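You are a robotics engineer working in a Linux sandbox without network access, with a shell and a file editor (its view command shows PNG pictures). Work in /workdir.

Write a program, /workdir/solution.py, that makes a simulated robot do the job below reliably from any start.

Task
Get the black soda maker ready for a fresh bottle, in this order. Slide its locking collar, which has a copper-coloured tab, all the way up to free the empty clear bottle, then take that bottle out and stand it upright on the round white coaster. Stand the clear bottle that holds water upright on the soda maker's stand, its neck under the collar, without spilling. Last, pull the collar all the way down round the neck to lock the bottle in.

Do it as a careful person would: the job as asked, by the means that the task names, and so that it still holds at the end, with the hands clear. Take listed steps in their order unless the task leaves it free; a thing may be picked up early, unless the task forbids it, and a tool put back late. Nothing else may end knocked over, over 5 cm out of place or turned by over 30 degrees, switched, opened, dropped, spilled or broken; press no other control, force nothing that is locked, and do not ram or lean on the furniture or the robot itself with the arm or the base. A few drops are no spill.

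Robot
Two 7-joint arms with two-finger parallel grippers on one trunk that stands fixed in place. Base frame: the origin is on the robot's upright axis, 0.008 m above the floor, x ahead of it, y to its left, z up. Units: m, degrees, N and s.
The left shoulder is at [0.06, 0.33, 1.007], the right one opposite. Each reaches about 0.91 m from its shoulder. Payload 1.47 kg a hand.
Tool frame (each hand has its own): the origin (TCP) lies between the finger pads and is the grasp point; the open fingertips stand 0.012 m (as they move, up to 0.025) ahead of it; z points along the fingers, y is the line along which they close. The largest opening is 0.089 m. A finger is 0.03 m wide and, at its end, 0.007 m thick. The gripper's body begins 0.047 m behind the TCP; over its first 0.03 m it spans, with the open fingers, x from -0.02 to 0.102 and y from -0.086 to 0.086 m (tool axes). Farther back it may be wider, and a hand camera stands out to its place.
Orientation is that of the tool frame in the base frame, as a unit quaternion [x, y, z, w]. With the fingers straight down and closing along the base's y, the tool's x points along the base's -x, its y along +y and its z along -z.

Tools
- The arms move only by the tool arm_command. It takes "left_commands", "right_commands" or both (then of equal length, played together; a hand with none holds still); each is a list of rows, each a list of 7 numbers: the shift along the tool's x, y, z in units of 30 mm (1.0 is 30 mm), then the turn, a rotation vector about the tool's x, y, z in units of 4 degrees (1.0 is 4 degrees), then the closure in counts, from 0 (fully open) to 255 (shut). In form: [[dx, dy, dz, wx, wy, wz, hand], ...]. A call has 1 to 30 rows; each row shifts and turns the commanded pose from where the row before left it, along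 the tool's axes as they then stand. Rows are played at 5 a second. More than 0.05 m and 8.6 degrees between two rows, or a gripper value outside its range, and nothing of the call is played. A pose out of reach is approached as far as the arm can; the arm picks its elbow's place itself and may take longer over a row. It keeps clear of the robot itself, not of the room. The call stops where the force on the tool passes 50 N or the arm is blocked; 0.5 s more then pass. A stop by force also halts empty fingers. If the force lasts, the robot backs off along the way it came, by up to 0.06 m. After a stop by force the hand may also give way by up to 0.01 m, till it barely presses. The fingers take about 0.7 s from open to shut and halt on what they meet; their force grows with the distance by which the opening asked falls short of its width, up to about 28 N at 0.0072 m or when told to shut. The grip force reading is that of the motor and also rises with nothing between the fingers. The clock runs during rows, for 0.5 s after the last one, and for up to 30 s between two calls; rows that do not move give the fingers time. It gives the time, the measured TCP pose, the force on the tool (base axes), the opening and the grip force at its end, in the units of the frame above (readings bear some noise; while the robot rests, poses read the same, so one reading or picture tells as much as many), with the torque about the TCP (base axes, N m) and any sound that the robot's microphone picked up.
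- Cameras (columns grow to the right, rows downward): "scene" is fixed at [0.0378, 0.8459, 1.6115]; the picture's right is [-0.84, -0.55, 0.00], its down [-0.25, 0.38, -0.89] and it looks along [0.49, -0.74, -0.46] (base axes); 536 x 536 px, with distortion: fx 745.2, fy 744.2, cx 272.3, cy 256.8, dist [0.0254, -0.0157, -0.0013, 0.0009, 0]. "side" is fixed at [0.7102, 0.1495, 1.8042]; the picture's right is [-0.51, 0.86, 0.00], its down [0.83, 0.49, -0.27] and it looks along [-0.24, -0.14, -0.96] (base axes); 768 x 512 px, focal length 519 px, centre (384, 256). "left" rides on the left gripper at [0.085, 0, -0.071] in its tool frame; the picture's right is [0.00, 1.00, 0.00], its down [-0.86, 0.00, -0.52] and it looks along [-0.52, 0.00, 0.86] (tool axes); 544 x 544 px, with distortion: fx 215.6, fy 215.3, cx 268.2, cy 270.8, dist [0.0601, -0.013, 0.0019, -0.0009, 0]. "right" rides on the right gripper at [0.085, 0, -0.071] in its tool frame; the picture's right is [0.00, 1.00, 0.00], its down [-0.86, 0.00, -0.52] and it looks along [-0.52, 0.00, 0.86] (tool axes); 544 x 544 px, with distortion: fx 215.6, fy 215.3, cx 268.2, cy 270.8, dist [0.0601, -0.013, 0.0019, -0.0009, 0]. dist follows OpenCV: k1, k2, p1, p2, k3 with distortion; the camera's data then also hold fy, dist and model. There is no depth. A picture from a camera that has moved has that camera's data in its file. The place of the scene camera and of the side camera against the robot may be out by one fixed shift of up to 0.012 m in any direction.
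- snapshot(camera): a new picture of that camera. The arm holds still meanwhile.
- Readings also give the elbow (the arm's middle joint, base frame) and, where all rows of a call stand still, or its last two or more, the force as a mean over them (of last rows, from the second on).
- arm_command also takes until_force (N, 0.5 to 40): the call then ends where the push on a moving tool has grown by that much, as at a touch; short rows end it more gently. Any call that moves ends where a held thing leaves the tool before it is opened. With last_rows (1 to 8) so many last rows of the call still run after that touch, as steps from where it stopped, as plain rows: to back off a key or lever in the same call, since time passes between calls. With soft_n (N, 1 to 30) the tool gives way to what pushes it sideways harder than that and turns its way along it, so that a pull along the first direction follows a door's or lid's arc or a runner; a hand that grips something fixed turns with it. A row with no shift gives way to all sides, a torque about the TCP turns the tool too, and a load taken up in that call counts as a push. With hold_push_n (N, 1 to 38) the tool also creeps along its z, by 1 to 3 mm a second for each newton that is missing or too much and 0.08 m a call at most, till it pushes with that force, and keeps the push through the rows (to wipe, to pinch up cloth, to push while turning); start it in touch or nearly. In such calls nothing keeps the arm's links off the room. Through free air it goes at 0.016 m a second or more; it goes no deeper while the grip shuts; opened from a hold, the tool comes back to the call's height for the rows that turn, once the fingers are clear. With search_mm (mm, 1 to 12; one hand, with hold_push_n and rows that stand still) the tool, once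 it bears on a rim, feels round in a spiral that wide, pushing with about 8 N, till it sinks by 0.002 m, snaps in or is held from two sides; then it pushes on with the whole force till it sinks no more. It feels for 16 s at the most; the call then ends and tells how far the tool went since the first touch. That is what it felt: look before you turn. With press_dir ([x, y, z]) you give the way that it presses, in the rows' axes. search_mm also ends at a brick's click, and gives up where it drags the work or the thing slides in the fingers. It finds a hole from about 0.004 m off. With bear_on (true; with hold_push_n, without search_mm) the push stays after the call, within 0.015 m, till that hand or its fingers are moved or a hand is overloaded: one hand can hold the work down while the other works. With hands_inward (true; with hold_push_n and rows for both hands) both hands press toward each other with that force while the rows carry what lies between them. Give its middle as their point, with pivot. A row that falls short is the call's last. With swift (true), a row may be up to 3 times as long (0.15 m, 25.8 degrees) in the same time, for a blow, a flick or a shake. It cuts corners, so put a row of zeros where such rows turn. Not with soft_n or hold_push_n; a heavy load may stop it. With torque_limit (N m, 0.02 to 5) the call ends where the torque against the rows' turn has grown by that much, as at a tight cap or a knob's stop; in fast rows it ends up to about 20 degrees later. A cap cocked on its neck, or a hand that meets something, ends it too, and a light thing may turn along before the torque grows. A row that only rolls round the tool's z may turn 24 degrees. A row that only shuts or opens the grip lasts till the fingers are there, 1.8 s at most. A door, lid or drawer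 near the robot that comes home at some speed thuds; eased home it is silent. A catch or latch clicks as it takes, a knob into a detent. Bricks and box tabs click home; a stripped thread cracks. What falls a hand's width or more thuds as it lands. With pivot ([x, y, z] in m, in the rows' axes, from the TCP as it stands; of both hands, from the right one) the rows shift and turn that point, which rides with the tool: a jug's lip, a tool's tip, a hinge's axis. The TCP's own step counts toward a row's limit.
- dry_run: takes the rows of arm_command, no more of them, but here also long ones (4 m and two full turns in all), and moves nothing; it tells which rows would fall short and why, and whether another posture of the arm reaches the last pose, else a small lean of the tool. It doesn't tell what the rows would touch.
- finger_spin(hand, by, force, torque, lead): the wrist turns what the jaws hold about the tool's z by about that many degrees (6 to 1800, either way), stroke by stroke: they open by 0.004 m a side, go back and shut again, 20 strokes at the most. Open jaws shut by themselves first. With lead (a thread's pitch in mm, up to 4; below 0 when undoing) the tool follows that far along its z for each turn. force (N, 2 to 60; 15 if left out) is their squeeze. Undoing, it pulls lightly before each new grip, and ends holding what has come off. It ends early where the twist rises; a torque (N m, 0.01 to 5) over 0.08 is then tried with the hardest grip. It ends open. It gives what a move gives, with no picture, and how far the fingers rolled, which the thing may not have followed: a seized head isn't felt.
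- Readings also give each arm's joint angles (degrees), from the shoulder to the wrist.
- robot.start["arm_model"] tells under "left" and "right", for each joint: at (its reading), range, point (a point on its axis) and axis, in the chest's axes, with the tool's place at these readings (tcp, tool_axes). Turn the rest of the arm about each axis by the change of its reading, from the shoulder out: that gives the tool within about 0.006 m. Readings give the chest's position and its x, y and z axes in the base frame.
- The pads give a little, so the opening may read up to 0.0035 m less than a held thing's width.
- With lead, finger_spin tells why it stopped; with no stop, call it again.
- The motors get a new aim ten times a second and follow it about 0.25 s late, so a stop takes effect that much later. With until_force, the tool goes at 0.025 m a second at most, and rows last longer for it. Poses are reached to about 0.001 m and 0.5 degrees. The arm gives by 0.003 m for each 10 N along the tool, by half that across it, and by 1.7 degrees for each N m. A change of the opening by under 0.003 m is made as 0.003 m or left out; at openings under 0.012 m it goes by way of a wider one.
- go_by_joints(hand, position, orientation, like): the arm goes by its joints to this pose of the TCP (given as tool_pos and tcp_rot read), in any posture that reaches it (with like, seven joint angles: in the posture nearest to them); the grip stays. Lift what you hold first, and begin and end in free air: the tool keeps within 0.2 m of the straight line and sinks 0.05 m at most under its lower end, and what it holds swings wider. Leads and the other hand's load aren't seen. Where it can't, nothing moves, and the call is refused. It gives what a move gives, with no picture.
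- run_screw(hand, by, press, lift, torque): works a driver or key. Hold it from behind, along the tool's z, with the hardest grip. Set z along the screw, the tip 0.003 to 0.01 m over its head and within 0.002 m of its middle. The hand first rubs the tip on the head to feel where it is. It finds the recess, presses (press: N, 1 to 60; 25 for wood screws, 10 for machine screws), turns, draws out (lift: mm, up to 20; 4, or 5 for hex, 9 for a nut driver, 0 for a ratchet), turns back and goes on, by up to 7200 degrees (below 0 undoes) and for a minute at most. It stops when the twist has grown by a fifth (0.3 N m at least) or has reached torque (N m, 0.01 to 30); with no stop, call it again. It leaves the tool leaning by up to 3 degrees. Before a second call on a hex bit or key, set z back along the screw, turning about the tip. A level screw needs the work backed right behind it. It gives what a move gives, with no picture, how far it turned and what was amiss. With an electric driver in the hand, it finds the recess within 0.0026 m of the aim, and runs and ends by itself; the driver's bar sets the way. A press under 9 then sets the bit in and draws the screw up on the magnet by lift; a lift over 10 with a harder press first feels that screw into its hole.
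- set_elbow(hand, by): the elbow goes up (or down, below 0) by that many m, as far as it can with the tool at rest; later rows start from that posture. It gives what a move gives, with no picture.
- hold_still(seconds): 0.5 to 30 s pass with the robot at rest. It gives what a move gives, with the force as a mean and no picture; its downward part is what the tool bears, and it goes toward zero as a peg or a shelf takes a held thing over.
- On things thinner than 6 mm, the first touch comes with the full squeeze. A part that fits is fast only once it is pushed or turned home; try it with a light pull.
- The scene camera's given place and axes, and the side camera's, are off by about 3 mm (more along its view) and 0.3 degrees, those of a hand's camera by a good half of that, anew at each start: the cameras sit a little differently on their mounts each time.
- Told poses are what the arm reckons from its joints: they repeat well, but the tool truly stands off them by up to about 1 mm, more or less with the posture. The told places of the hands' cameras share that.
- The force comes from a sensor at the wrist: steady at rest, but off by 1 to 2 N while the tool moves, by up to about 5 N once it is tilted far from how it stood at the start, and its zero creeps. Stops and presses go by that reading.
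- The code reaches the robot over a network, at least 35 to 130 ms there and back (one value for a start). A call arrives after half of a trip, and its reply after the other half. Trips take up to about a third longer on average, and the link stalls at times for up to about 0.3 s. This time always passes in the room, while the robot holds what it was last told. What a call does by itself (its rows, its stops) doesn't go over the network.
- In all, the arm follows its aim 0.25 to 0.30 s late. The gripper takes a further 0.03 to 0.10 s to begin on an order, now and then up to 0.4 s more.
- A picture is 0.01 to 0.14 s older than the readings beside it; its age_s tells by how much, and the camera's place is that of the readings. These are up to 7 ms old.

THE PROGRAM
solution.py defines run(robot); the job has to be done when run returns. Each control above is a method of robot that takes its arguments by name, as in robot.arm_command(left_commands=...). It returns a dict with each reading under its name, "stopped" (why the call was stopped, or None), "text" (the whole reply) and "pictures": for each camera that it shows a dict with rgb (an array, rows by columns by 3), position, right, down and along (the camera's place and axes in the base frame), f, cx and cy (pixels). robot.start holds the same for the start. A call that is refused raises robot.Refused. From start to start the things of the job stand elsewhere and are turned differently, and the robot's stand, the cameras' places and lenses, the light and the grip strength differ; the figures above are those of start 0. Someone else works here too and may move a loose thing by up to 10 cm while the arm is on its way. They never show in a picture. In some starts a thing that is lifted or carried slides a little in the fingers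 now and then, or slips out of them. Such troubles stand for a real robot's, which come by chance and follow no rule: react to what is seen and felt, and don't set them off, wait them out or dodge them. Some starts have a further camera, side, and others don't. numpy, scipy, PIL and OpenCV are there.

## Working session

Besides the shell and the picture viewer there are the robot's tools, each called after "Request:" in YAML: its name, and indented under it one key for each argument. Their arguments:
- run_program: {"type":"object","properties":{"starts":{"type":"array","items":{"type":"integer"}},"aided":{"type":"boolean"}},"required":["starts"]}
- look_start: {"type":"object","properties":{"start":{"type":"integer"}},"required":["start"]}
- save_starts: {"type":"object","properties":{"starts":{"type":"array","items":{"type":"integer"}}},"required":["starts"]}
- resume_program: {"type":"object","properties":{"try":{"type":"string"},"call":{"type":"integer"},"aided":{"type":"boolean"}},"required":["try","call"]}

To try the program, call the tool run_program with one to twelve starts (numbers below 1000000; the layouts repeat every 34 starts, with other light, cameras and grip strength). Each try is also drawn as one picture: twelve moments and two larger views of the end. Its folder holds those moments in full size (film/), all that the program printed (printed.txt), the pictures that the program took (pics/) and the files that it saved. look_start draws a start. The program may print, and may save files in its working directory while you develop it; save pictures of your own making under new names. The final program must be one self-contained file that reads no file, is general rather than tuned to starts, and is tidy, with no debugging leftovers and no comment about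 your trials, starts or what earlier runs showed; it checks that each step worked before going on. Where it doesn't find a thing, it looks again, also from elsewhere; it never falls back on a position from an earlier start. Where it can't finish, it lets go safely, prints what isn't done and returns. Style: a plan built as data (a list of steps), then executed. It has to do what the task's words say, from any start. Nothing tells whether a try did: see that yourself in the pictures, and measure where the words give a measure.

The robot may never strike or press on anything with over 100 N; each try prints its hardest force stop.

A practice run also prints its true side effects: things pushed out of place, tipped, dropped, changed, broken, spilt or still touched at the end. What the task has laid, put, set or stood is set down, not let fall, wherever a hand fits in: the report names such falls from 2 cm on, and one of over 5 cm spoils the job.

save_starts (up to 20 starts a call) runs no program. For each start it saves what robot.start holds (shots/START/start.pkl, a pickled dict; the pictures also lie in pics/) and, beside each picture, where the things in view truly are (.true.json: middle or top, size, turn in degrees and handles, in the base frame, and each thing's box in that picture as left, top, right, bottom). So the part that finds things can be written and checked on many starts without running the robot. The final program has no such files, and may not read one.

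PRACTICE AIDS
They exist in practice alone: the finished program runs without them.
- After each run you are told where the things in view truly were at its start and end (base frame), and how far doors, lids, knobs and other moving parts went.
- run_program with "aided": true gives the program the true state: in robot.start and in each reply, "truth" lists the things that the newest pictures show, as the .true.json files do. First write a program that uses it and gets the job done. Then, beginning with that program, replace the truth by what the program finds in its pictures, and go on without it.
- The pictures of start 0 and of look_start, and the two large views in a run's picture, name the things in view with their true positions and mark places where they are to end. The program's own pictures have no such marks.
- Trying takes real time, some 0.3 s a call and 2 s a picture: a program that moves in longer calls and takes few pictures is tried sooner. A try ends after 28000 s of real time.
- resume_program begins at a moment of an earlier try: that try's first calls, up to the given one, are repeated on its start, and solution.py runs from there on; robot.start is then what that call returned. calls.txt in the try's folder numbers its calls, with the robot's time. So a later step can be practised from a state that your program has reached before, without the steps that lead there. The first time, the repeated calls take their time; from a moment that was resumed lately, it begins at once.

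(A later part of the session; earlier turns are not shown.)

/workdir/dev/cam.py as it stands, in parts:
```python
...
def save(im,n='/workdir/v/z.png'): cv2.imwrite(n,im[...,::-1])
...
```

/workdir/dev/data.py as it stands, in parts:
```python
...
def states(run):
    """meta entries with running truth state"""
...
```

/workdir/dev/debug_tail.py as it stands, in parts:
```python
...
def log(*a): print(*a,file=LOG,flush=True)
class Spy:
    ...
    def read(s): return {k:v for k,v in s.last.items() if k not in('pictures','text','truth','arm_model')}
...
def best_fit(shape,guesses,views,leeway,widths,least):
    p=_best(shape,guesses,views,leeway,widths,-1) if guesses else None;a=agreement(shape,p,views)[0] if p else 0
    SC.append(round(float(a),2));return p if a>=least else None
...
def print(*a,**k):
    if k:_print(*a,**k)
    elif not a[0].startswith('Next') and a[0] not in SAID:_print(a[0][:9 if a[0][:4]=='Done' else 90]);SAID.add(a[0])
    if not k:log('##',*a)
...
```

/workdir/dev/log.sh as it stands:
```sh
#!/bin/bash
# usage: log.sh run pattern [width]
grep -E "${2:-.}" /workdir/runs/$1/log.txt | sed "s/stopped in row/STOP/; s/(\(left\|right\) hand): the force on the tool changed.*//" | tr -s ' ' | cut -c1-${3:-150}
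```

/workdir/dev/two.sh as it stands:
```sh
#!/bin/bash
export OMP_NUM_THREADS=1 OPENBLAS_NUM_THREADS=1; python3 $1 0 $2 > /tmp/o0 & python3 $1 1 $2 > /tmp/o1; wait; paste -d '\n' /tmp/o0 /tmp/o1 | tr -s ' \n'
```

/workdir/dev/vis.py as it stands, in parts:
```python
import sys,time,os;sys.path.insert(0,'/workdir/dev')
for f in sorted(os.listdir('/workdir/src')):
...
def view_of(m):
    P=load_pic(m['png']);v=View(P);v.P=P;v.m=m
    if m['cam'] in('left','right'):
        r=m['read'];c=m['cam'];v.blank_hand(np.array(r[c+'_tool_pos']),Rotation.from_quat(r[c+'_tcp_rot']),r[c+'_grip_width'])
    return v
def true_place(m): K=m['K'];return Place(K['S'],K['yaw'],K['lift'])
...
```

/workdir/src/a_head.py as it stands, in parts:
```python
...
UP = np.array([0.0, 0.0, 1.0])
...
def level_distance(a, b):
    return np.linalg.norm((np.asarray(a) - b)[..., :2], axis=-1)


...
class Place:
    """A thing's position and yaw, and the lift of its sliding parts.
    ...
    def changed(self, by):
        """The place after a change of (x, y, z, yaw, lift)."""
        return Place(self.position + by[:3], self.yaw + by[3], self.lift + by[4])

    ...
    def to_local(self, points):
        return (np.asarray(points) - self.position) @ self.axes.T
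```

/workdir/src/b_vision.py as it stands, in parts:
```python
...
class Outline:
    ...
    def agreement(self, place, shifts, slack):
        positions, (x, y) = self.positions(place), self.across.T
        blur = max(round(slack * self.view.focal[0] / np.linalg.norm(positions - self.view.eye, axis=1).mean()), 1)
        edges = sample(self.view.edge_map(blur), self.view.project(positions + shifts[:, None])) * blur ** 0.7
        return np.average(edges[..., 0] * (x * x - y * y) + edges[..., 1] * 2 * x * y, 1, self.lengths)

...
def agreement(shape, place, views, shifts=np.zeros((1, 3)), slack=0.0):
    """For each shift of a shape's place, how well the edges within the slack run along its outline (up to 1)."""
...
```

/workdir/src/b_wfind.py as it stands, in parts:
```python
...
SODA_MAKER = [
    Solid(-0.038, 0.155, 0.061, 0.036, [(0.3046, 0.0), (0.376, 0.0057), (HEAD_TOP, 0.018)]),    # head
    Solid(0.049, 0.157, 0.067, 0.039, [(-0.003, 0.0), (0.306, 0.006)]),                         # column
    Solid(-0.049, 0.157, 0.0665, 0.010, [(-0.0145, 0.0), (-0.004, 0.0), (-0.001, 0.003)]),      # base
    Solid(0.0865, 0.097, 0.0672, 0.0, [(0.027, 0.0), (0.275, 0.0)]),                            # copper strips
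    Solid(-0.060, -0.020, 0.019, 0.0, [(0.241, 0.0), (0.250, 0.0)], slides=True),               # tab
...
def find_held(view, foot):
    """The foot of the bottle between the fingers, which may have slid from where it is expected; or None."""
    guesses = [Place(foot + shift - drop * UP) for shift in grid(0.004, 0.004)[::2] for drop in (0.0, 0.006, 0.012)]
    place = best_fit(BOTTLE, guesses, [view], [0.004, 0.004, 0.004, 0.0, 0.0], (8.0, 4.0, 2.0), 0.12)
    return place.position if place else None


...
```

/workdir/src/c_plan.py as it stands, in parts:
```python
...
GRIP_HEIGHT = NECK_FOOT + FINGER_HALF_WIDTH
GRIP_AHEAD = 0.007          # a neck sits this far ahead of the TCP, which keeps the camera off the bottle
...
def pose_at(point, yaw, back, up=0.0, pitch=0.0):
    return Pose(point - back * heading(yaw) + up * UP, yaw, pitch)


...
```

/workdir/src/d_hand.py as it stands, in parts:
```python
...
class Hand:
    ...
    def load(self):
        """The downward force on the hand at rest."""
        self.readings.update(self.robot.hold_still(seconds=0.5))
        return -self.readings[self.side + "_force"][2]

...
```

Request:
run_program:
  starts: [101,104,111,112,113,114,115,116,117,118]
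  aided: true

```text
start 101: the program ran to its end; ended at 380 s after 251 calls; force stops 0; side effects: none; picture: runs/011_start101/film.png
truly, at the start (base frame, m): soda maker sealing collar middle [0.736, -0.061, 1.04], slid to 0.0358 (shut 0.0, open 0.036); soda bottle middle [0.742, -0.061, 0.914], turned -1.0 degrees; blank coaster middle [0.576, -0.21, 0.774], turned -27.0 degrees; soda bottle middle [0.566, 0.157, 0.894], turned 40.0 degrees; soda maker stand top [0.742, -0.061, 0.791], turned -91.0 degrees
truly, at the end (base frame, m): soda maker sealing collar middle [0.736, -0.061, 1.04], slid to 0.0358 (shut 0.0, open 0.036); soda bottle middle [0.576, -0.211, 0.9], turned -5.0 degrees; blank coaster middle [0.576, -0.21, 0.774], turned -27.0 degrees; soda bottle middle [0.743, -0.063, 0.914], turned 31.0 degrees; soda maker stand top [0.742, -0.061, 0.791], turned -91.0 degrees; vitamin bottle cap middle [0.588, 0.321, 0.909], turned -83.0 degrees; lipstick cap middle [0.536, 0.262, 0.823], turned -90.0 degrees; lipstick middle [0.536, 0.262, 0.804], turned -90.0 degrees; vitamin bottle middle [0.588, 0.321, 0.841], turned -83.0 degrees; toner bottle lid middle [0.654, 0.44, 0.938], turned to -0.0 degrees (shut 0.0, open 130.0); face cream jar lid middle [0.565, 0.391, 0.819], turned -99.0 degrees
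truly, parts that move: soda maker sealing collar slides from 0 (shut) to 36 (open) mm: 35.8 at the start, -0 to 35.8 on the way, 35.8 at the end; toner bottle lid turns from 0 (shut) to 130 (open) degrees: -0 at the start, -0 to -0 on the way, -0 at the end; soda maker gas button slides from 0 (shut) to 5 (open) mm: -0 at the start, -0 to -0 on the way, -0 at the end; blush compact lid turns from 0 (shut) to 120 (open) degrees: -0 at the start, -0 to -0 on the way, -0 at the end; micellar water bottle lid turns from 0 (shut) to 130 (open) degrees: -0 at the start, -0 to -0 on the way, -0 at the end
Setback: the water bottle slid in the fingers.
Done: the

start 104: the program ran to its end; ended at 271 s after 193 calls; force stops 0; side effects: none; picture: runs/011_start104/film.png
truly, at the start (base frame, m): soda maker sealing collar middle [0.746, -0.073, 1.031], slid to 0.0358 (shut 0.0, open 0.036); soda bottle middle [0.753, -0.073, 0.904], turned 6.0 degrees; blank coaster middle [0.602, -0.272, 0.765], turned 179.0 degrees; soda bottle middle [0.591, 0.188, 0.884], turned 74.0 degrees; soda maker stand top [0.753, -0.073, 0.782], turned -84.0 degrees; soda maker gas button middle [0.795, -0.068, 1.187], slid to -0.0 (shut 0.0, open 0.005)
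truly, at the end (base frame, m): soda maker sealing collar middle [0.746, -0.073, 1.031], slid to 0.0358 (shut 0.0, open 0.036); soda bottle middle [0.594, -0.274, 0.89], turned -5.0 degrees; blank coaster middle [0.602, -0.272, 0.765], turned 179.0 degrees; soda bottle middle [0.753, -0.071, 0.904], turned 60.0 degrees; soda maker stand top [0.753, -0.073, 0.782], turned -84.0 degrees; vitamin bottle cap middle [0.555, 0.289, 0.899], turned -76.0 degrees; lipstick cap middle [0.509, 0.224, 0.813], turned -83.0 degrees; toner bottle lid middle [0.606, 0.415, 0.928], turned to -0.0 degrees (shut 0.0, open 130.0); vitamin bottle middle [0.555, 0.289, 0.831], turned -76.0 degrees; lipstick middle [0.509, 0.224, 0.795], turned -83.0 degrees; face cream jar lid middle [0.523, 0.356, 0.809], turned -92.0 degrees; face cream jar middle [0.523, 0.356, 0.787], turned -92.0 degrees; micellar water bottle lid middle [0.722, 0.321, 0.948], turned to -0.0 degrees (shut 0.0, open 130.0); mouthwash bottle cap middle [0.713, 0.416, 0.994], turned -84.0 degrees; toner bottle middle [0.607, 0.415, 0.843], turned -91.0 degrees
truly, parts that move: soda maker sealing collar slides from 0 (shut) to 36 (open) mm: 35.8 at the start, -0 to 35.8 on the way, 35.8 at the end; soda maker gas button slides from 0 (shut) to 5 (open) mm: -0 at the start, -0 to -0 on the way, -0 at the end; toner bottle lid turns from 0 (shut) to 130 (open) degrees: -0 at the start, -0 to -0 on the way, -0 at the end; micellar water bottle lid turns from 0 (shut) to 130 (open) degrees: -0 at the start, -0 to -0 on the way, -0 at the end; blush compact lid turns from 0 (shut) to 120 (open) degrees: -0 at the start, -0 to -0 on the way, -0 at the end
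Setback: the collar did not go all the way.
Done: the

start 111: the program ran to its end; ended at 226 s after 157 calls; force stops 0; side effects: none; picture: runs/011_start111/film.png
truly, at the start (base frame, m): soda maker sealing collar middle [0.724, -0.027, 1.035], slid to 0.0358 (shut 0.0, open 0.036); soda bottle middle [0.731, -0.027, 0.908], turned -2.0 degrees; blank coaster middle [0.554, -0.19, 0.769], turned -58.0 degrees; soda bottle middle [0.558, 0.19, 0.888], turned -166.0 degrees; soda maker stand top [0.731, -0.027, 0.786], turned -92.0 degrees
truly, at the end (base frame, m): soda maker sealing collar middle [0.724, -0.027, 1.035], slid to 0.0358 (shut 0.0, open 0.036); soda bottle middle [0.553, -0.192, 0.894], turned -2.0 degrees; blank coaster middle [0.554, -0.19, 0.769], turned -58.0 degrees; soda bottle middle [0.733, -0.028, 0.908], turned -171.0 degrees; soda maker stand top [0.731, -0.027, 0.786], turned -92.0 degrees; vitamin bottle cap middle [0.586, 0.359, 0.903], turned -85.0 degrees; lipstick cap middle [0.531, 0.301, 0.817], turned -91.0 degrees; lipstick middle [0.531, 0.301, 0.799], turned -91.0 degrees; vitamin bottle middle [0.586, 0.359, 0.835], turned -85.0 degrees; earbud case middle [0.524, 0.066, 0.777], turned -85.0 degrees
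truly, parts that move: soda maker sealing collar slides from 0 (shut) to 36 (open) mm: 35.8 at the start, -0 to 35.8 on the way, 35.8 at the end; soda maker gas button slides from 0 (shut) to 5 (open) mm: -0 at the start, -0 to -0 on the way, -0 at the end; blush compact lid turns from 0 (shut) to 120 (open) degrees: -0 at the start, -0 to -0 on the way, -0 at the end; micellar water bottle lid turns from 0 (shut) to 130 (open) degrees: -0 at the start, -0 to -0 on the way, -0 at the end; toner bottle lid turns from 0 (shut) to 130 (open) degrees: -0 at the start, -0 to -0 on the way, -0 at the end
Done: the

start 112: the program ran to its end; ended at 223 s after 154 calls; force stops 0; side effects: none; picture: runs/011_start112/film.png
truly, at the start (base frame, m): soda maker sealing collar middle [0.753, -0.092, 1.042], slid to 0.0358 (shut 0.0, open 0.036); soda bottle middle [0.76, -0.092, 0.915], turned -2.0 degrees; blank coaster middle [0.616, -0.135, 0.776], turned 106.0 degrees; soda bottle middle [0.733, 0.19, 0.895], turned 56.0 degrees; soda maker stand top [0.76, -0.092, 0.793], turned -92.0 degrees; vitamin bottle cap middle [0.611, 0.293, 0.91], turned -84.0 degrees
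truly, at the end (base frame, m): soda maker sealing collar middle [0.753, -0.092, 1.042], slid to 0.0358 (shut 0.0, open 0.036); soda bottle middle [0.611, -0.136, 0.901], turned -2.0 degrees; blank coaster middle [0.616, -0.135, 0.776], turned 106.0 degrees; soda bottle middle [0.761, -0.092, 0.915], turned 36.0 degrees; soda maker stand top [0.76, -0.092, 0.793], turned -92.0 degrees; vitamin bottle cap middle [0.611, 0.293, 0.91], turned -84.0 degrees; toner bottle lid middle [0.679, 0.411, 0.939], turned to -0.0 degrees (shut 0.0, open 130.0); lipstick cap middle [0.557, 0.234, 0.824], turned -91.0 degrees; vitamin bottle middle [0.611, 0.293, 0.842], turned -84.0 degrees; face cream jar lid middle [0.588, 0.363, 0.82], turned -100.0 degrees; lipstick middle [0.557, 0.234, 0.806], turned -91.0 degrees; face cream jar middle [0.588, 0.363, 0.798], turned -100.0 degrees; mouthwash bottle cap middle [0.784, 0.398, 1.005], turned -91.0 degrees; micellar water bottle lid middle [0.781, 0.303, 0.959], turned to -0.0 degrees (shut 0.0, open 130.0); toner bottle middle [0.68, 0.411, 0.854], turned -99.0 degrees; dental floss middle [0.571, 0.454, 0.779], turned -87.0 degrees
truly, parts that move: soda maker sealing collar slides from 0 (shut) to 36 (open) mm: 35.8 at the start, -0 to 35.8 on the way, 35.8 at the end; toner bottle lid turns from 0 (shut) to 130 (open) degrees: -0 at the start, -0 to -0 on the way, -0 at the end; soda maker gas button slides from 0 (shut) to 5 (open) mm: -0 at the start, -0 to -0 on the way, -0 at the end; blush compact lid turns from 0 (shut) to 120 (open) degrees: -0 at the start, -0 to -0 on the way, -0 at the end; micellar water bottle lid turns from 0 (shut) to 130 (open) degrees: -0 at the start, -0 to -0 on the way, -0 at the end
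Done: the

start 113: the program ran to its end; ended at 216 s after 151 calls; force stops 0; side effects: none; picture: runs/011_start113/film.png
truly, at the start (base frame, m): soda maker sealing collar middle [0.758, -0.085, 1.039], slid to 0.0358 (shut 0.0, open 0.036); soda bottle middle [0.764, -0.086, 0.913], turned -7.0 degrees; blank coaster middle [0.597, -0.218, 0.773], turned -36.0 degrees; soda bottle middle [0.715, 0.13, 0.893], turned -176.0 degrees; soda maker stand top [0.764, -0.086, 0.79], turned -97.0 degrees
truly, at the end (base frame, m): soda maker sealing collar middle [0.758, -0.085, 1.039], slid to 0.0356 (shut 0.0, open 0.036); soda bottle middle [0.6, -0.218, 0.899], turned -7.0 degrees; blank coaster middle [0.597, -0.218, 0.773], turned -36.0 degrees; soda bottle middle [0.767, -0.087, 0.913], turned 170.0 degrees; soda maker stand top [0.764, -0.086, 0.79], turned -97.0 degrees; vitamin bottle cap middle [0.65, 0.31, 0.908], turned -89.0 degrees; lipstick cap middle [0.591, 0.256, 0.822], turned -96.0 degrees; lipstick middle [0.591, 0.256, 0.803], turned -96.0 degrees; vitamin bottle middle [0.65, 0.31, 0.84], turned -89.0 degrees
truly, parts that move: soda maker sealing collar slides from 0 (shut) to 36 (open) mm: 35.8 at the start, -0 to 35.8 on the way, 35.6 at the end; soda maker gas button slides from 0 (shut) to 5 (open) mm: -0 at the start, -0 to -0 on the way, -0 at the end; blush compact lid turns from 0 (shut) to 120 (open) degrees: -0 at the start, -0 to -0 on the way, -0 at the end; micellar water bottle lid turns from 0 (shut) to 130 (open) degrees: -0 at the start, -0 to -0 on the way, -0 at the end; toner bottle lid turns from 0 (shut) to 130 (open) degrees: -0 at the start, -0 to -0 on the way, -0 at the end
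Done: the

start 114: the program ran to its end; ended at 215 s after 154 calls; force stops 0; side effects: none; picture: runs/011_start114/film.png
truly, at the start (base frame, m): soda maker sealing collar middle [0.721, -0.01, 1.046], slid to 0.0358 (shut 0.0, open 0.036); soda bottle middle [0.727, -0.01, 0.919], turned 2.0 degrees; blank coaster middle [0.549, -0.131, 0.78], turned 146.0 degrees; soda bottle middle [0.624, 0.225, 0.899], turned -32.0 degrees; soda maker stand top [0.727, -0.01, 0.797], turned -88.0 degrees
truly, at the end (base frame, m): soda maker sealing collar middle [0.721, -0.01, 1.046], slid to 0.0356 (shut 0.0, open 0.036); soda bottle middle [0.551, -0.13, 0.905], turned 2.0 degrees; blank coaster middle [0.549, -0.131, 0.78], turned 146.0 degrees; soda bottle middle [0.73, -0.009, 0.92], turned -37.0 degrees; soda maker stand top [0.727, -0.01, 0.797], turned -88.0 degrees; vitamin bottle cap middle [0.551, 0.363, 0.914], turned -80.0 degrees; lipstick cap middle [0.502, 0.301, 0.828], turned -87.0 degrees; lipstick middle [0.502, 0.301, 0.81], turned -87.0 degrees; vitamin bottle middle [0.551, 0.363, 0.846], turned -80.0 degrees; toner bottle lid middle [0.61, 0.486, 0.943], turned to -0.0 degrees (shut 0.0, open 130.0); face cream jar lid middle [0.523, 0.432, 0.824], turned -95.0 degrees; earbud case middle [0.514, 0.067, 0.788], turned -80.0 degrees; micellar water bottle lid middle [0.72, 0.386, 0.963], turned to -0.0 degrees (shut 0.0, open 130.0); face cream jar middle [0.523, 0.432, 0.802], turned -95.0 degrees
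truly, parts that move: soda maker sealing collar slides from 0 (shut) to 36 (open) mm: 35.8 at the start, -0 to 35.8 on the way, 35.6 at the end; toner bottle lid turns from 0 (shut) to 130 (open) degrees: -0 at the start, -0 to -0 on the way, -0 at the end; micellar water bottle lid turns from 0 (shut) to 130 (open) degrees: -0 at the start, -0 to -0 on the way, -0 at the end; soda maker gas button slides from 0 (shut) to 5 (open) mm: -0 at the start, -0 to -0 on the way, -0 at the end; blush compact lid turns from 0 (shut) to 120 (open) degrees: -0 at the start, -0 to -0 on the way, -0 at the end
Done: the

start 115: the program ran to its end; ended at 208 s after 150 calls; force stops 0; side effects: none; picture: runs/011_start115/film.png
truly, at the start (base frame, m): soda maker sealing collar middle [0.713, -0.022, 1.047], slid to 0.0358 (shut 0.0, open 0.036); soda bottle middle [0.719, -0.022, 0.921], turned 0.0 degrees; blank coaster middle [0.592, -0.119, 0.781], turned 159.0 degrees; soda bottle middle [0.556, 0.157, 0.901], turned 135.0 degrees; soda maker stand top [0.719, -0.022, 0.798], turned -90.0 degrees; vitamin bottle cap middle [0.559, 0.358, 0.916], turned -82.0 degrees
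truly, at the end (base frame, m): soda maker sealing collar middle [0.713, -0.022, 1.048], slid to 0.0353 (shut 0.0, open 0.036); soda bottle middle [0.588, -0.119, 0.907], turned 0.0 degrees; blank coaster middle [0.592, -0.119, 0.781], turned 159.0 degrees; soda bottle middle [0.722, -0.02, 0.921], turned 126.0 degrees; soda maker stand top [0.719, -0.022, 0.798], turned -90.0 degrees; vitamin bottle cap middle [0.559, 0.358, 0.916], turned -82.0 degrees; lipstick cap middle [0.507, 0.298, 0.83], turned -89.0 degrees; lipstick middle [0.507, 0.298, 0.811], turned -89.0 degrees; vitamin bottle middle [0.559, 0.358, 0.848], turned -82.0 degrees; toner bottle lid middle [0.623, 0.478, 0.944], turned to -0.0 degrees (shut 0.0, open 130.0); face cream jar lid middle [0.534, 0.428, 0.826], turned -98.0 degrees; earbud case middle [0.509, 0.063, 0.789], turned -82.0 degrees; micellar water bottle lid middle [0.728, 0.373, 0.964], turned to -0.0 degrees (shut 0.0, open 130.0); face cream jar middle [0.534, 0.428, 0.803], turned -98.0 degrees; soda maker gas button middle [0.761, -0.022, 1.204], slid to -0.0 (shut 0.0, open 0.005)
truly, parts that move: soda maker sealing collar slides from 0 (shut) to 36 (open) mm: 35.8 at the start, -0 to 35.8 on the way, 35.3 at the end; soda maker gas button slides from 0 (shut) to 5 (open) mm: -0 at the start, -0 to -0 on the way, -0 at the end; toner bottle lid turns from 0 (shut) to 130 (open) degrees: -0 at the start, -0 to -0 on the way, -0 at the end; micellar water bottle lid turns from 0 (shut) to 130 (open) degrees: -0 at the start, -0 to -0 on the way, -0 at the end; blush compact lid turns from 0 (shut) to 120 (open) degrees: -0 at the start, -0 to -0 on the way, -0 at the end
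Done: the

start 116: the program ran to its end; ended at 222 s after 156 calls; force stops 0; side effects: none; picture: runs/011_start116/film.png
truly, at the start (base frame, m): soda maker sealing collar middle [0.811, -0.101, 1.039], slid to 0.0358 (shut 0.0, open 0.036); soda bottle middle [0.818, -0.102, 0.913], turned -5.0 degrees; blank coaster middle [0.622, -0.171, 0.773], turned -128.0 degrees; soda bottle middle [0.644, 0.141, 0.893], turned 125.0 degrees; soda maker stand top [0.818, -0.102, 0.79], turned -95.0 degrees
truly, at the end (base frame, m): soda maker sealing collar middle [0.811, -0.101, 1.04], slid to 0.0356 (shut 0.0, open 0.036); soda bottle middle [0.626, -0.173, 0.899], turned -5.0 degrees; blank coaster middle [0.622, -0.171, 0.773], turned -128.0 degrees; soda bottle middle [0.82, -0.102, 0.913], turned 90.0 degrees; soda maker stand top [0.818, -0.102, 0.79], turned -95.0 degrees; vitamin bottle cap middle [0.688, 0.29, 0.908], turned -87.0 degrees; lipstick cap middle [0.632, 0.234, 0.822], turned -94.0 degrees
truly, parts that move: soda maker sealing collar slides from 0 (shut) to 36 (open) mm: 35.8 at the start, -0 to 35.8 on the way, 35.6 at the end; soda maker gas button slides from 0 (shut) to 5 (open) mm: -0 at the start, -0 to -0 on the way, -0 at the end; blush compact lid turns from 0 (shut) to 120 (open) degrees: -0 at the start, -0 to -0 on the way, -0 at the end; micellar water bottle lid turns from 0 (shut) to 130 (open) degrees: -0 at the start, -0 to -0 on the way, -0 at the end; toner bottle lid turns from 0 (shut) to 130 (open) degrees: -0 at the start, -0 to -0 on the way, -0 at the end
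Done: the

start 117: the program ran to its end; ended at 443 s after 406 calls; force stops 0; side effects: spilled 327 ml or g; something was spilt; picture: runs/011_start117/film.png
truly, at the start (base frame, m): soda maker sealing collar middle [0.75, -0.037, 1.029], slid to 0.0358 (shut 0.0, open 0.036); soda bottle middle [0.756, -0.037, 0.903], turned 0.0 degrees; blank coaster middle [0.626, -0.121, 0.763], turned 92.0 degrees; soda bottle middle [0.639, 0.115, 0.883], turned -86.0 degrees; soda maker stand top [0.756, -0.037, 0.78], turned -90.0 degrees; soda maker gas button middle [0.798, -0.038, 1.186], slid to -0.0 (shut 0.0, open 0.005)
truly, at the end (base frame, m): soda maker sealing collar middle [0.75, -0.037, 1.065], slid to 0.0001 (shut 0.0, open 0.036); soda bottle middle [0.611, -0.132, 0.889], turned -2.0 degrees; blank coaster middle [0.625, -0.122, 0.763], turned 92.0 degrees; soda bottle middle [0.661, -0.046, 0.801], turned 23.0 degrees; soda maker stand top [0.756, -0.037, 0.78], turned -90.0 degrees; vitamin bottle cap middle [0.599, 0.344, 0.898], turned -83.0 degrees; lipstick cap middle [0.547, 0.284, 0.812], turned -89.0 degrees; toner bottle lid middle [0.664, 0.464, 0.926], turned to -0.0 degrees (shut 0.0, open 130.0); vitamin bottle middle [0.599, 0.344, 0.83], turned -83.0 degrees; lipstick middle [0.547, 0.284, 0.793], turned -89.0 degrees; face cream jar lid middle [0.575, 0.414, 0.808], turned -98.0 degrees; micellar water bottle lid middle [0.769, 0.358, 0.946], turned to -0.0 degrees (shut 0.0, open 130.0); face cream jar middle [0.575, 0.414, 0.785], turned -98.0 degrees; mouthwash bottle cap middle [0.77, 0.453, 0.993], turned -90.0 degrees; toner bottle middle [0.665, 0.464, 0.841], turned -98.0 degrees
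truly, parts that move: soda maker sealing collar slides from 0 (shut) to 36 (open) mm: 35.8 at the start, -0 to 35.8 on the way, 0.1 at the end; soda maker gas button slides from 0 (shut) to 5 (open) mm: -0 at the start, -0 to -0 on the way, -0 at the end; blush compact lid turns from 0 (shut) to 120 (open) degrees: -0 at the start, -0 to -0 on the way, -0 at the end; micellar water bottle lid turns from 0 (shut) to 130 (open) degrees: -0 at the start, -0 to -0 on the way, -0 at the end; toner bottle lid turns from 0 (shut) to 130 (open) degrees: -0 at the start, -0 to -0 on the way, -0 at the end
Setback: the water bottle was not found.
Not done: stand the water bottle under the collar; pull the collar all the way down round

start 118: the program ran to its end; ended at 207 s after 149 calls; force stops 0; side effects: none; picture: runs/011_start118/film.png
truly, at the start (base frame, m): soda maker sealing collar middle [0.719, -0.054, 1.031], slid to 0.0358 (shut 0.0, open 0.036); soda bottle middle [0.726, -0.055, 0.905], turned -4.0 degrees; blank coaster middle [0.56, -0.105, 0.765], turned -179.0 degrees; soda bottle middle [0.702, 0.097, 0.885], turned -45.0 degrees; soda maker stand top [0.726, -0.055, 0.782], turned -94.0 degrees
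truly, at the end (base frame, m): soda maker sealing collar middle [0.719, -0.054, 1.031], slid to 0.0356 (shut 0.0, open 0.036); soda bottle middle [0.558, -0.104, 0.891], turned -4.0 degrees; blank coaster middle [0.56, -0.105, 0.765], turned -179.0 degrees; soda bottle middle [0.728, -0.055, 0.905], turned -54.0 degrees; soda maker stand top [0.726, -0.055, 0.782], turned -94.0 degrees; vitamin bottle cap middle [0.591, 0.335, 0.9], turned -86.0 degrees; lipstick cap middle [0.535, 0.278, 0.814], turned -93.0 degrees; toner bottle lid middle [0.662, 0.45, 0.928], turned to -0.0 degrees (shut 0.0, open 130.0); vitamin bottle middle [0.591, 0.335, 0.832], turned -86.0 degrees; lipstick middle [0.535, 0.278, 0.795], turned -93.0 degrees; face cream jar lid middle [0.57, 0.406, 0.81], turned -102.0 degrees; micellar water bottle lid middle [0.76, 0.339, 0.948], turned to -0.0 degrees (shut 0.0, open 130.0); mouthwash bottle cap middle [0.767, 0.434, 0.995], turned -93.0 degrees; face cream jar middle [0.57, 0.406, 0.787], turned -102.0 degrees; soda maker gas button middle [0.768, -0.057, 1.188], slid to -0.0 (shut 0.0, open 0.005); toner bottle middle [0.663, 0.45, 0.843], turned -101.0 degrees
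truly, parts that move: soda maker sealing collar slides from 0 (shut) to 36 (open) mm: 35.8 at the start, -0 to 35.8 on the way, 35.6 at the end; toner bottle lid turns from 0 (shut) to 130 (open) degrees: -0 at the start, -0 to -0 on the way, -0 at the end; soda maker gas button slides from 0 (shut) to 5 (open) mm: -0 at the start, -0 to -0 on the way, -0 at the end; blush compact lid turns from 0 (shut) to 120 (open) degrees: -0 at the start, -0 to -0 on the way, -0 at the end; micellar water bottle lid turns from 0 (shut) to 130 (open) degrees: -0 at the start, -0 to -0 on the way, -0 at the end
Done: the
```

```bash
cd /workdir && dev/log.sh 011_start117 . 170 | sed -n '/Next: stand the empty/,/Setback/p' | grep -v 'note_machine\|rest<\|search\|fixed_views' | sed -n '2p;17,52p'; echo; grep -B9 -A9 'Setback' runs/011_start101/log.txt | grep -v 'rest<\|survey\|fixed_v'| tr -s ' ' | cut -c1-130 | head -24; grep '= watch' runs/011_start101/log.txt | awk '{printf "%s ", $(NF-1)}'
```

```text
 = carry_ways [('right', 1, 0, 0), ('left', 1, -5, -20), ('right', -1, 45, 40)]
55 lift<carry r 86.1 [0.7474, -0.0332, 1.0253] [-0.4 -0. ] F [-1.2, -2.0, 1.9] w 0.0405 
56 pic 22 right watch<g [([0.756, -0.035], 0.786, 1), ([0.639, 0.115], 0.76, 0)] [[0.626, -0.121]] [0.0]
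 = watch [-0.7 2.3 0.6] slide 0.0 [0.38]
57 bring<carry r 88.1 [0.7257, -0.0483, 1.0252] [-0.5 0. ] F [-0.9, -1.7, 2.3] w 0.0405 
58 pic 23 right watch<g [([0.734, -0.05], 0.786, 1), ([0.639, 0.115], 0.76, 0)] [[0.626, -0.121]] [0.0]
 = watch [ 0.1 2.5 -5. ] slide 6.4 [0.41]
59 bring<carry r 90.1 [0.7021, -0.0626, 1.0254] [-0.4 -0.2] F [-1.1, -1.8, 2.4] w 0.0405 
60 pic 24 right watch<g [([0.711, -0.064], 0.786, 0), ([0.639, 0.115], 0.76, 0)] [[0.626, -0.121]] [0.0]
 = watch [-0.5 2.5 0.3] slide 0.3 [0.35]
61 bring<carry r 92.1 [0.6799, -0.077, 1.0252] [-0.3 0. ] F [-1.1, -2.4, 2.3] w 0.0405 
62 pic 25 right watch<g [([0.688, -0.078], 0.786, 0), ([0.639, 0.115], 0.76, 0)] [[0.626, -0.121]] [0.0]
 = watch [-0.8 2.7 0.3] slide 0.1 [0.36]
63 bring<carry r 94.5 [0.6468, -0.0983, 1.0258] [-0.5 0. ] F [-1.3, -1.9, 1.9] w 0.0405 
64 pic 26 right watch<g [([0.656, -0.099], 0.786, 0), ([0.639, 0.115], 0.76, 0)] [[0.626, -0.121]] [0.0]
 = watch [-0.7 2.8 -0.1] slide 0.6 [0.34]
65 bring<carry r 96.9 [0.6142, -0.12, 1.0256] [-0.3 0. ] F [-0.8, -1.8, 2.2] w 0.0405 
66 pic 27 right watch<g [([0.623, -0.121], 0.786, 0), ([0.639, 0.115], 0.76, 0)] [[0.626, -0.121]] [0.0]
 = watch [-0.8 2.7 0. ] slide 0.4 [0.36]
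 = see coaster [ 0.6211 -0.12 0.765 ] [0.41]
70 set_down<carry r 100.8 [0.6146, -0.1197, 1.0055] [-0.4 -0.1] F [-0.7, -2.2, 3.2] w 0.0405 STOP 13 
71 set_opening<set_down r 102.2 [0.6146, -0.1197, 1.0056] [-0.4 -0.1] F [-0.7, -1.9, 3.6] w 0.0636 
72 step_back<look_back r 105.0 [0.5305, -0.1192, 1.0409] [-0.4 19.9] F [-1.6, -1.6, 2.8] w 0.0636 
73 set_opening<look_back r 106.4 [0.5306, -0.1194, 1.0411] [-0.4 19.9] F [-1.4, -1.6, 3.0] w 0.0883 
74 pic 31 right look_back<carry [([0.623, -0.122], 0.766, 0), ([0.639, 0.115], 0.76, 0)] [[0.626, -0.121]] [0.0]
75 step_back<look_back r 107.9 [0.4621, -0.1183, 1.0817] [-0.4 40.1] F [-1.5, -1.3, 2.5] w 0.0887 
76 set_opening<look_back r 109.1 [0.4619, -0.1183, 1.0813] [-0.6 40.1] F [-1.3, -1.1, 2.0] w 0.0887 
77 pic 32 right look_back<carry [([0.623, -0.122], 0.766, 0), ([0.639, 0.115], 0.76, 0)] [[0.626, -0.121]] [0.0]
 = see coaster [ 0.6211 -0.12 0.765 ] [0.48]
 = see empty bottle [ 0.6236 -0.1174 0.7664] [0.45]
 = check_in_place empty bottle [2.4684 2.608 ]
 = see coaster [ 0.6211 -0.12 0.765 ] [0.4]
 = see water bottle [0.6349 0.1145 0.7629] [0.39]
 = see empty bottle [ 0.6191 -0.1184 0.768 ] [0.39]
## Next: stand the water bottle under the collar.
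 = carry_ways [('left', -1, -40, -50), ('right', 1, 20, -15), ('left', 1, 0, -10)]
85 dry every row is in reach

110 bring<carry l 160.1 [0.6474, 0.0473, 1.0363] [-3.7 0.2] F [2.8, -1.7, -10.1] w 0.0407 
111 pic 48 left watch<g [([0.576, -0.211], 0.777, 0), ([0.652, 0.047], 0.796, 0)] [[0.576, -0.21]] [0.0]
 = watch [-1.3 -0. -0.2] slide 0.3 [0.37]
112 bring<carry l 162.7 [0.6698, 0.02, 1.0367] [-4.1 0. ] F [2.6, -1.6, -9.7] w 0.0407 
113 pic 49 left watch<g [([0.576, -0.211], 0.777, 0), ([0.675, 0.019], 0.796, 1)] [[0.576, -0.21]] [0.0]
 = watch [ 1. -0.1 -3.3] slide 5.4 [0.34]
114 turn_back<carry l 165.3 [0.6468, 0.0476, 1.0367] [-3.7 0. ] F [3.1, -1.8, -9.8] w 0.0407 
115 set_down<carry l 169.2 [0.6475, 0.0471, 1.0115] [-3.6 -0.2] F [3.5, -2.3, -5.7] w 0.0407 stopped in row 17 (left hand): the fo
116 set_opening<set_down l 171.5 [0.6474, 0.0471, 1.0114] [-3.7 -0.2] F [2.4, -1.6, -3.0] w 0.0636 
## Setback: the water bottle slid in the fingers.
117 step_back<rest l 174.4 [0.5631, 0.0536, 1.0466] [-3.7 19.9] F [2.5, -1.6, -2.4] w 0.0636 
118 step_back<rest l 175.9 [0.4946, 0.0567, 1.0866] [-3.3 40. ] F [1.8, -1.0, -1.7] w 0.0636 
 = note_machine [ 0.7425 -0.062 0.7913] -0.9 0.0332 [0.41]
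--
140 lift<carry l 207.6 [0.6502, 0.0455, 1.037] [-0.7 -0. ] F [2.5, -1.3, -9.9] w 0.0403 
141 pic 60 left watch<g [([0.576, -0.211], 0.777, 0), ([0.653, 0.045], 0.796, 0)] [[0.576, -0.21]] [0.0]
 = watch [-3.2 -0.4 0.3] slide 0.2 [0.35]
142 bring<carry l 210.0 [0.6717, 0.0184, 1.0362] [-2.3 0. ] F [2.7, -1.7, -9.9] w 0.0403 
143 pic 61 left watch<g [([0.576, -0.211], 0.777, 0), ([0.675, 0.018], 0.796, 0)] [[0.576, -0.21]] [0.0]
 = watch [-1.9 0.5 -3.9] slide 5.5 [0.35]
144 turn_back<carry l 212.5 [0.6503, 0.0458, 1.0373] [-1. 0.] F [2.9, -1.7, -9.5] w 0.0403 
145 set_down<carry l 216.7 [0.6515, 0.0457, 1.0113] [-0.8 -0.1] F [3.2, -1.7, -5.4] w 0.0403 stopped in row 17 (left hand): the fo
146 set_opening<set_down l 218.5 [0.6514, 0.0457, 1.0111] [-0.8 -0.1] F [2.7, -1.4, -2.7] w 0.064 
## Setback: the water bottle slid in the fingers.
[0.33, 0.1 6.4 0.8 1.3 1.2 1.3 1.2 [0.37, 0.4 0.4 0.3 0.2 0.3 5.4 [0.38, 0.2 5.5 [0.37, 0.5 0.5 0.3 8.2 [0.35, 0.5 0.5 2.4 4.2 0.5 
```

View /workdir/runs/011_start117/film.png

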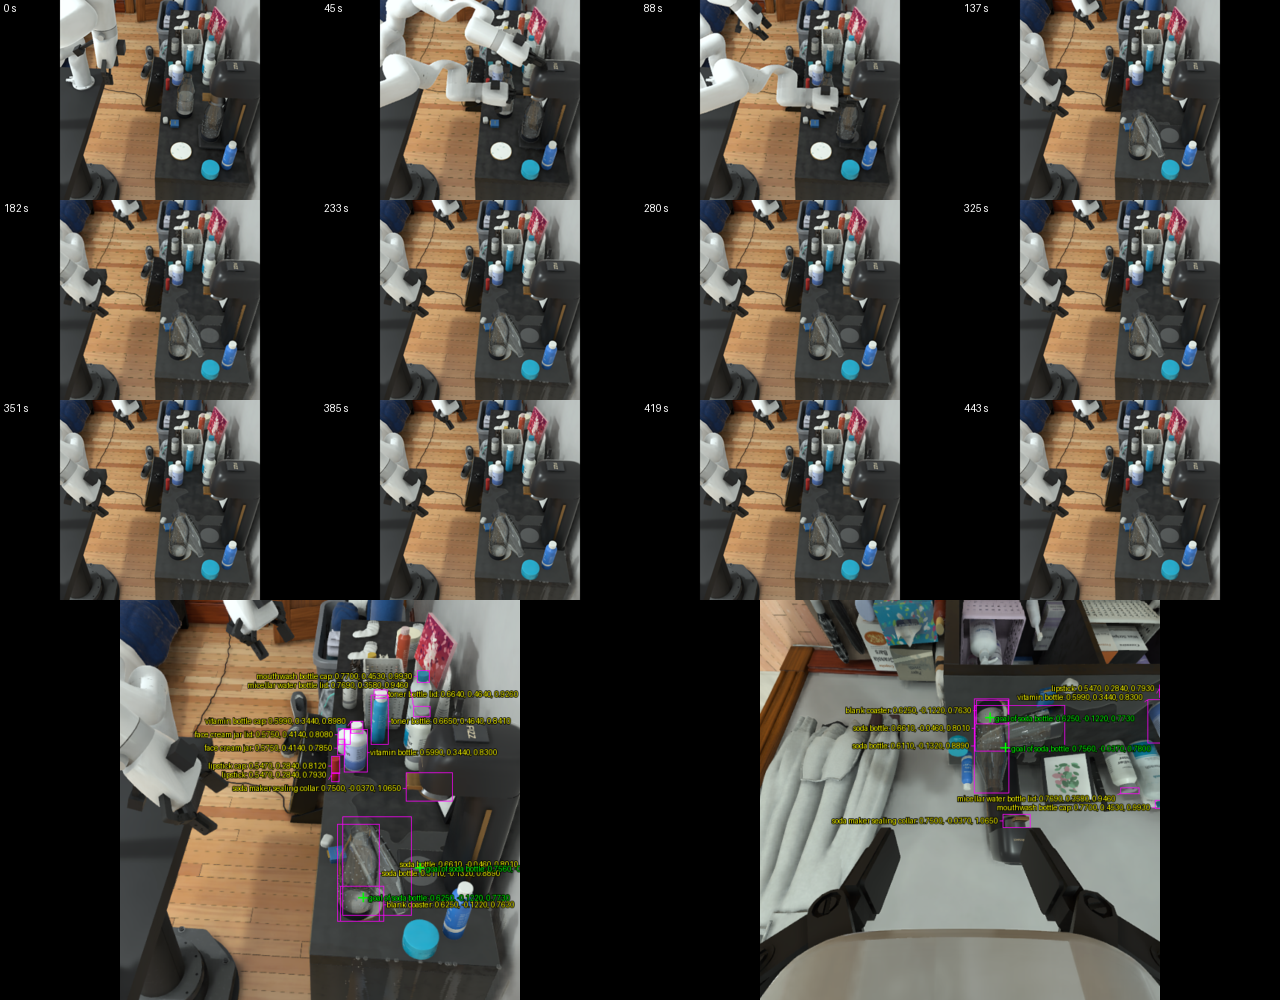

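```bash
cd /workdir && dev/log.sh 011_start117 '^(8[3-9]|9[0-4]) ' 170; grep -B8 'Setback' runs/011_start104/log.txt | grep '=' | cut -c1-100;  dev/log.sh 011_start104 'push_to|##'; python3 dev/data.py 011_start117 37 38 39
```

```text
83 pic 36 side fixed_views<see_all [([0.623, -0.122], 0.766, 0), ([0.639, 0.115], 0.76, 0)] [[0.626, -0.121]] [0.0]
84 rest<hand_for l 122.0 [0.3999, 0.3002, 1.1601] [-30. 50.2] F [-0.3, 0.2, 1.2] w 0.0887 
85 dry every row is in reach
86 come_near<carry l 125.0 [0.6493, 0.0873, 1.0943] [-50.3 40.2] F [-0.7, 0.0, 0.9] w 0.0883 
87 pic 37 left come_near<carry [([0.623, -0.122], 0.766, 0), ([0.639, 0.115], 0.76, 0)] [[0.626, -0.121]] [0.0]
88 come_near<carry l 127.8 [0.6959, 0.0357, 1.026] [-50.4 0. ] F [-1.3, 0.0, 1.4] w 0.0887 
89 pic 38 left come_near<carry [([0.623, -0.122], 0.766, 0), ([0.723, -0.01], 0.755, 82)] [[0.626, -0.121]] [0.0]
90 step_back<carry l 130.8 [0.6485, 0.0869, 1.0939] [-50.6 39.7] F [-0.7, 0.0, 0.8] w 0.0883 
91 come_near<reach_around l 132.9 [0.5131, 0.2178, 1.0751] [-40.4 40.1] F [-0.6, -0.1, 1.4] w 0.0883 
92 pic 39 left come_near<reach_around [([0.611, -0.132], 0.766, 0), ([0.661, -0.046], 0.748, 90)] [[0.625, -0.122]] [0.0001]
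93 rest<withdraw l 135.0 [0.3993, 0.3004, 1.1601] [-29.8 50.2] F [-0.4, -0.3, 0.9] w 0.0887 
94 rest<withdraw l 135.9 [0.3996, 0.3004, 1.1599] [-30. 50.2] F [-0.2, -0.1, 0.6] w 0.0887 
   = note_machine [ 0.7573 -0.0708  0.781 ] 5.6 0.0385 [0.5]
## Next: slide the collar all the way up.
25 push_to_stop<g r 45.6 [0.685, -0.0767, 1.0391] [0.5 0.2] F [0.3, 0.6, -3.5] w 0.0 
26 push_to_stop<g r 47.5 [0.6851, -0.0767, 1.0427] [0.6 0.3] F [0.8, -0.2, -7.1] w 0.0 STOP 7 
 = push_to_stop 0.0002
## Setback: the collar did not go all the way.
## Next: slide the collar all the way up.
59 push_to_stop<g r 97.3 [0.6843, -0.0763, 1.0376] [0.6 0. ] F [-0.3, 0.1, -0.2] w 0.0 
60 push_to_stop<g r 99.6 [0.6839, -0.0757, 1.0428] [0.8 0.5] F [0.8, 0.9, -0.9] w 0.0 STOP 9 
 = push_to_stop 0.0003
## Next: stand the empty bottle on the coaster.
## Next: stand the water bottle under the collar.
## Next: pull the collar all the way down round its neck.
179 push_to_stop<g r 253.5 [0.6884, -0.0764, 1.0598] [ 0.9 -0.2] F [-0.2, 0.3, 2.4] w 0.0 
180 push_to_stop<g r 257.8 [0.6886, -0.0762, 1.0488] [ 0.6 -0.8] F [-1.7, 0.5, 2.1] w 0.0 STOP 19 
 = push_to_stop -0.0011
## Done: the water bottle is locked in, and the empty one stands on the coaster.
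```

View /workdir/v/m.png

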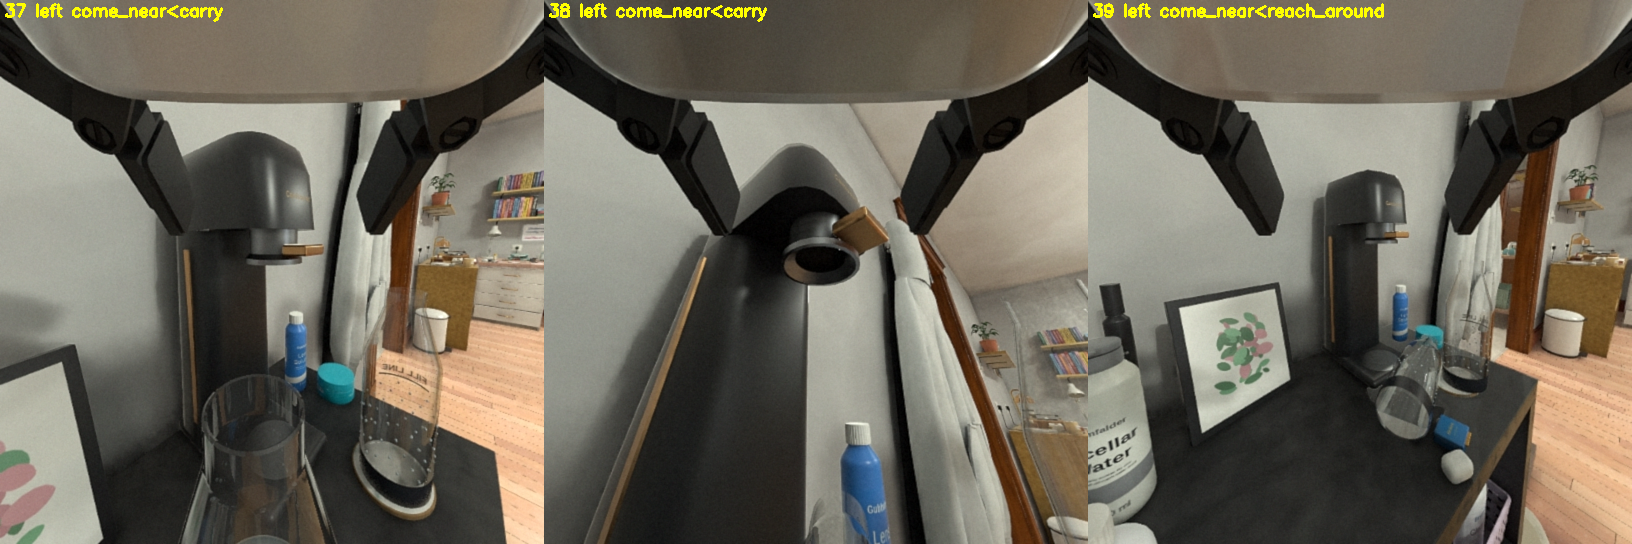

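```bash
cd /workdir && cat >> dev/data.py <<'EOF'

NEW=sorted(os.path.basename(os.path.dirname(f)) for f in glob.glob('/workdir/runs/*/log.txt'))
EOF
cat > dev/e7.py <<'EOF'
import sys;sys.path.insert(0,'/workdir/dev')
from vis import *
def yaw_of(m):
    z=Rotation.from_quat(m['read'][m['cam']+'_tcp_rot']).apply(UP);return np.degrees(np.arctan2(z[1],z[0]))
R=[]
for k,r in enumerate(NEW):
    if k%2!=int(sys.argv[1]) or 'Done' not in open(f'runs/{r}/log.txt').read():continue
    S=states(r);idx=[i for i,m in enumerate(S) if m['tag'].startswith('watch')];j=idx[-1];i=j
    while i-1 in idx:i-=1
    T=true_place(S[j]);y=yaw_of(S[j]);V=[view_of(m) for m in S[i-3:j+1]];pre=V[:2];W=V[4:]
    def prop(m):
        yaw=yaw_of(m);return Place(pose_at(np.array(m['read'][m['cam']+'_tool_pos']),yaw,-GRIP_AHEAD,-GRIP_HEIGHT).position,yaw)
    off=np.median([prop(v.m).to_local(find_held(v,prop(v.m).position)) for v in W],0)
    true=prop(S[j]).to_local(S[j]['K']['full'])
    far=[v for v in W if level_distance(prop(v.m).position,T.position)>.1] or W[:1]
    G=T.changed([.002,-.002,0,0,0]);out=[(off-true)[:2]*1e3]
    for U in (pre+far,pre+W[:-1],W[-4:-1],pre[:1]+W[-3:]):
        M=best_fit(SODA_MAKER,[G],U,[0.008, 0.008, 0.004, 0.7, 0.005], (5.0, 2.5, 1.2),0);out+=[Place(T.position,y).to_local(M.position)[:2]*1e3,[agreement(SODA_MAKER,M,U)[0]*100]]
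    R.append(np.concatenate(out+[true[:2]*1e3]))
np.save(f'/tmp/r{sys.argv[1]}.npy',R)
EOF
dev/two.sh dev/e7.py; python3 -c "
import numpy as np
np.set_printoptions(precision=1,suppress=True,linewidth=200)
R=np.vstack([np.load(f'/tmp/r{i}.npy') for i in (0,1)]);print(len(R),'held err',R[:,:2].mean(0),R[:,:2].std(0))
t=R[:,-2:];o=R[:,:2]+t
for k in range(4):
    e=R[:,2+3*k:4+3*k];print(k,'mach',e.mean(0),e.std(0),'minscore',R[:,4+3*k].min().round(),*['w%.1f %s %s'%(w,(e+t-w*o).mean(0),(e+t-w*o).std(0)) for w in (0,.5,1)])
"
```

```text
17 held err [-0.8 -0.6] [1.6 1.1]
0 mach [ 0.5 -0.9] [1.1 1.4] minscore 44.0 w0.0 [ 0.2 -0.7] [1.9 1.2] w0.5 [ 0.7 -0.5] [1.4 1.1] w1.0 [ 1.2 -0.3] [1.2 1. ]
1 mach [ 0.1 -0.6] [1.  1.2] minscore 43.0 w0.0 [-0.2 -0.3] [2. 1.] w0.5 [ 0.3 -0.1] [1.5 0.9] w1.0 [0.8 0. ] [1.1 0.8]
2 mach [-0.4 -0.5] [1.4 0.9] minscore 45.0 w0.0 [-0.7 -0.2] [2.  0.7] w0.5 [-0.2 -0. ] [1.4 0.7] w1.0 [0.3 0.2] [0.9 0.7]
3 mach [-0.6 -0.7] [1.5 1.1] minscore 44.0 w0.0 [-0.9 -0.5] [1.9 0.9] w0.5 [-0.4 -0.3] [1.3 0.7] w1.0 [ 0.2 -0.1] [0.8 0.7]
```

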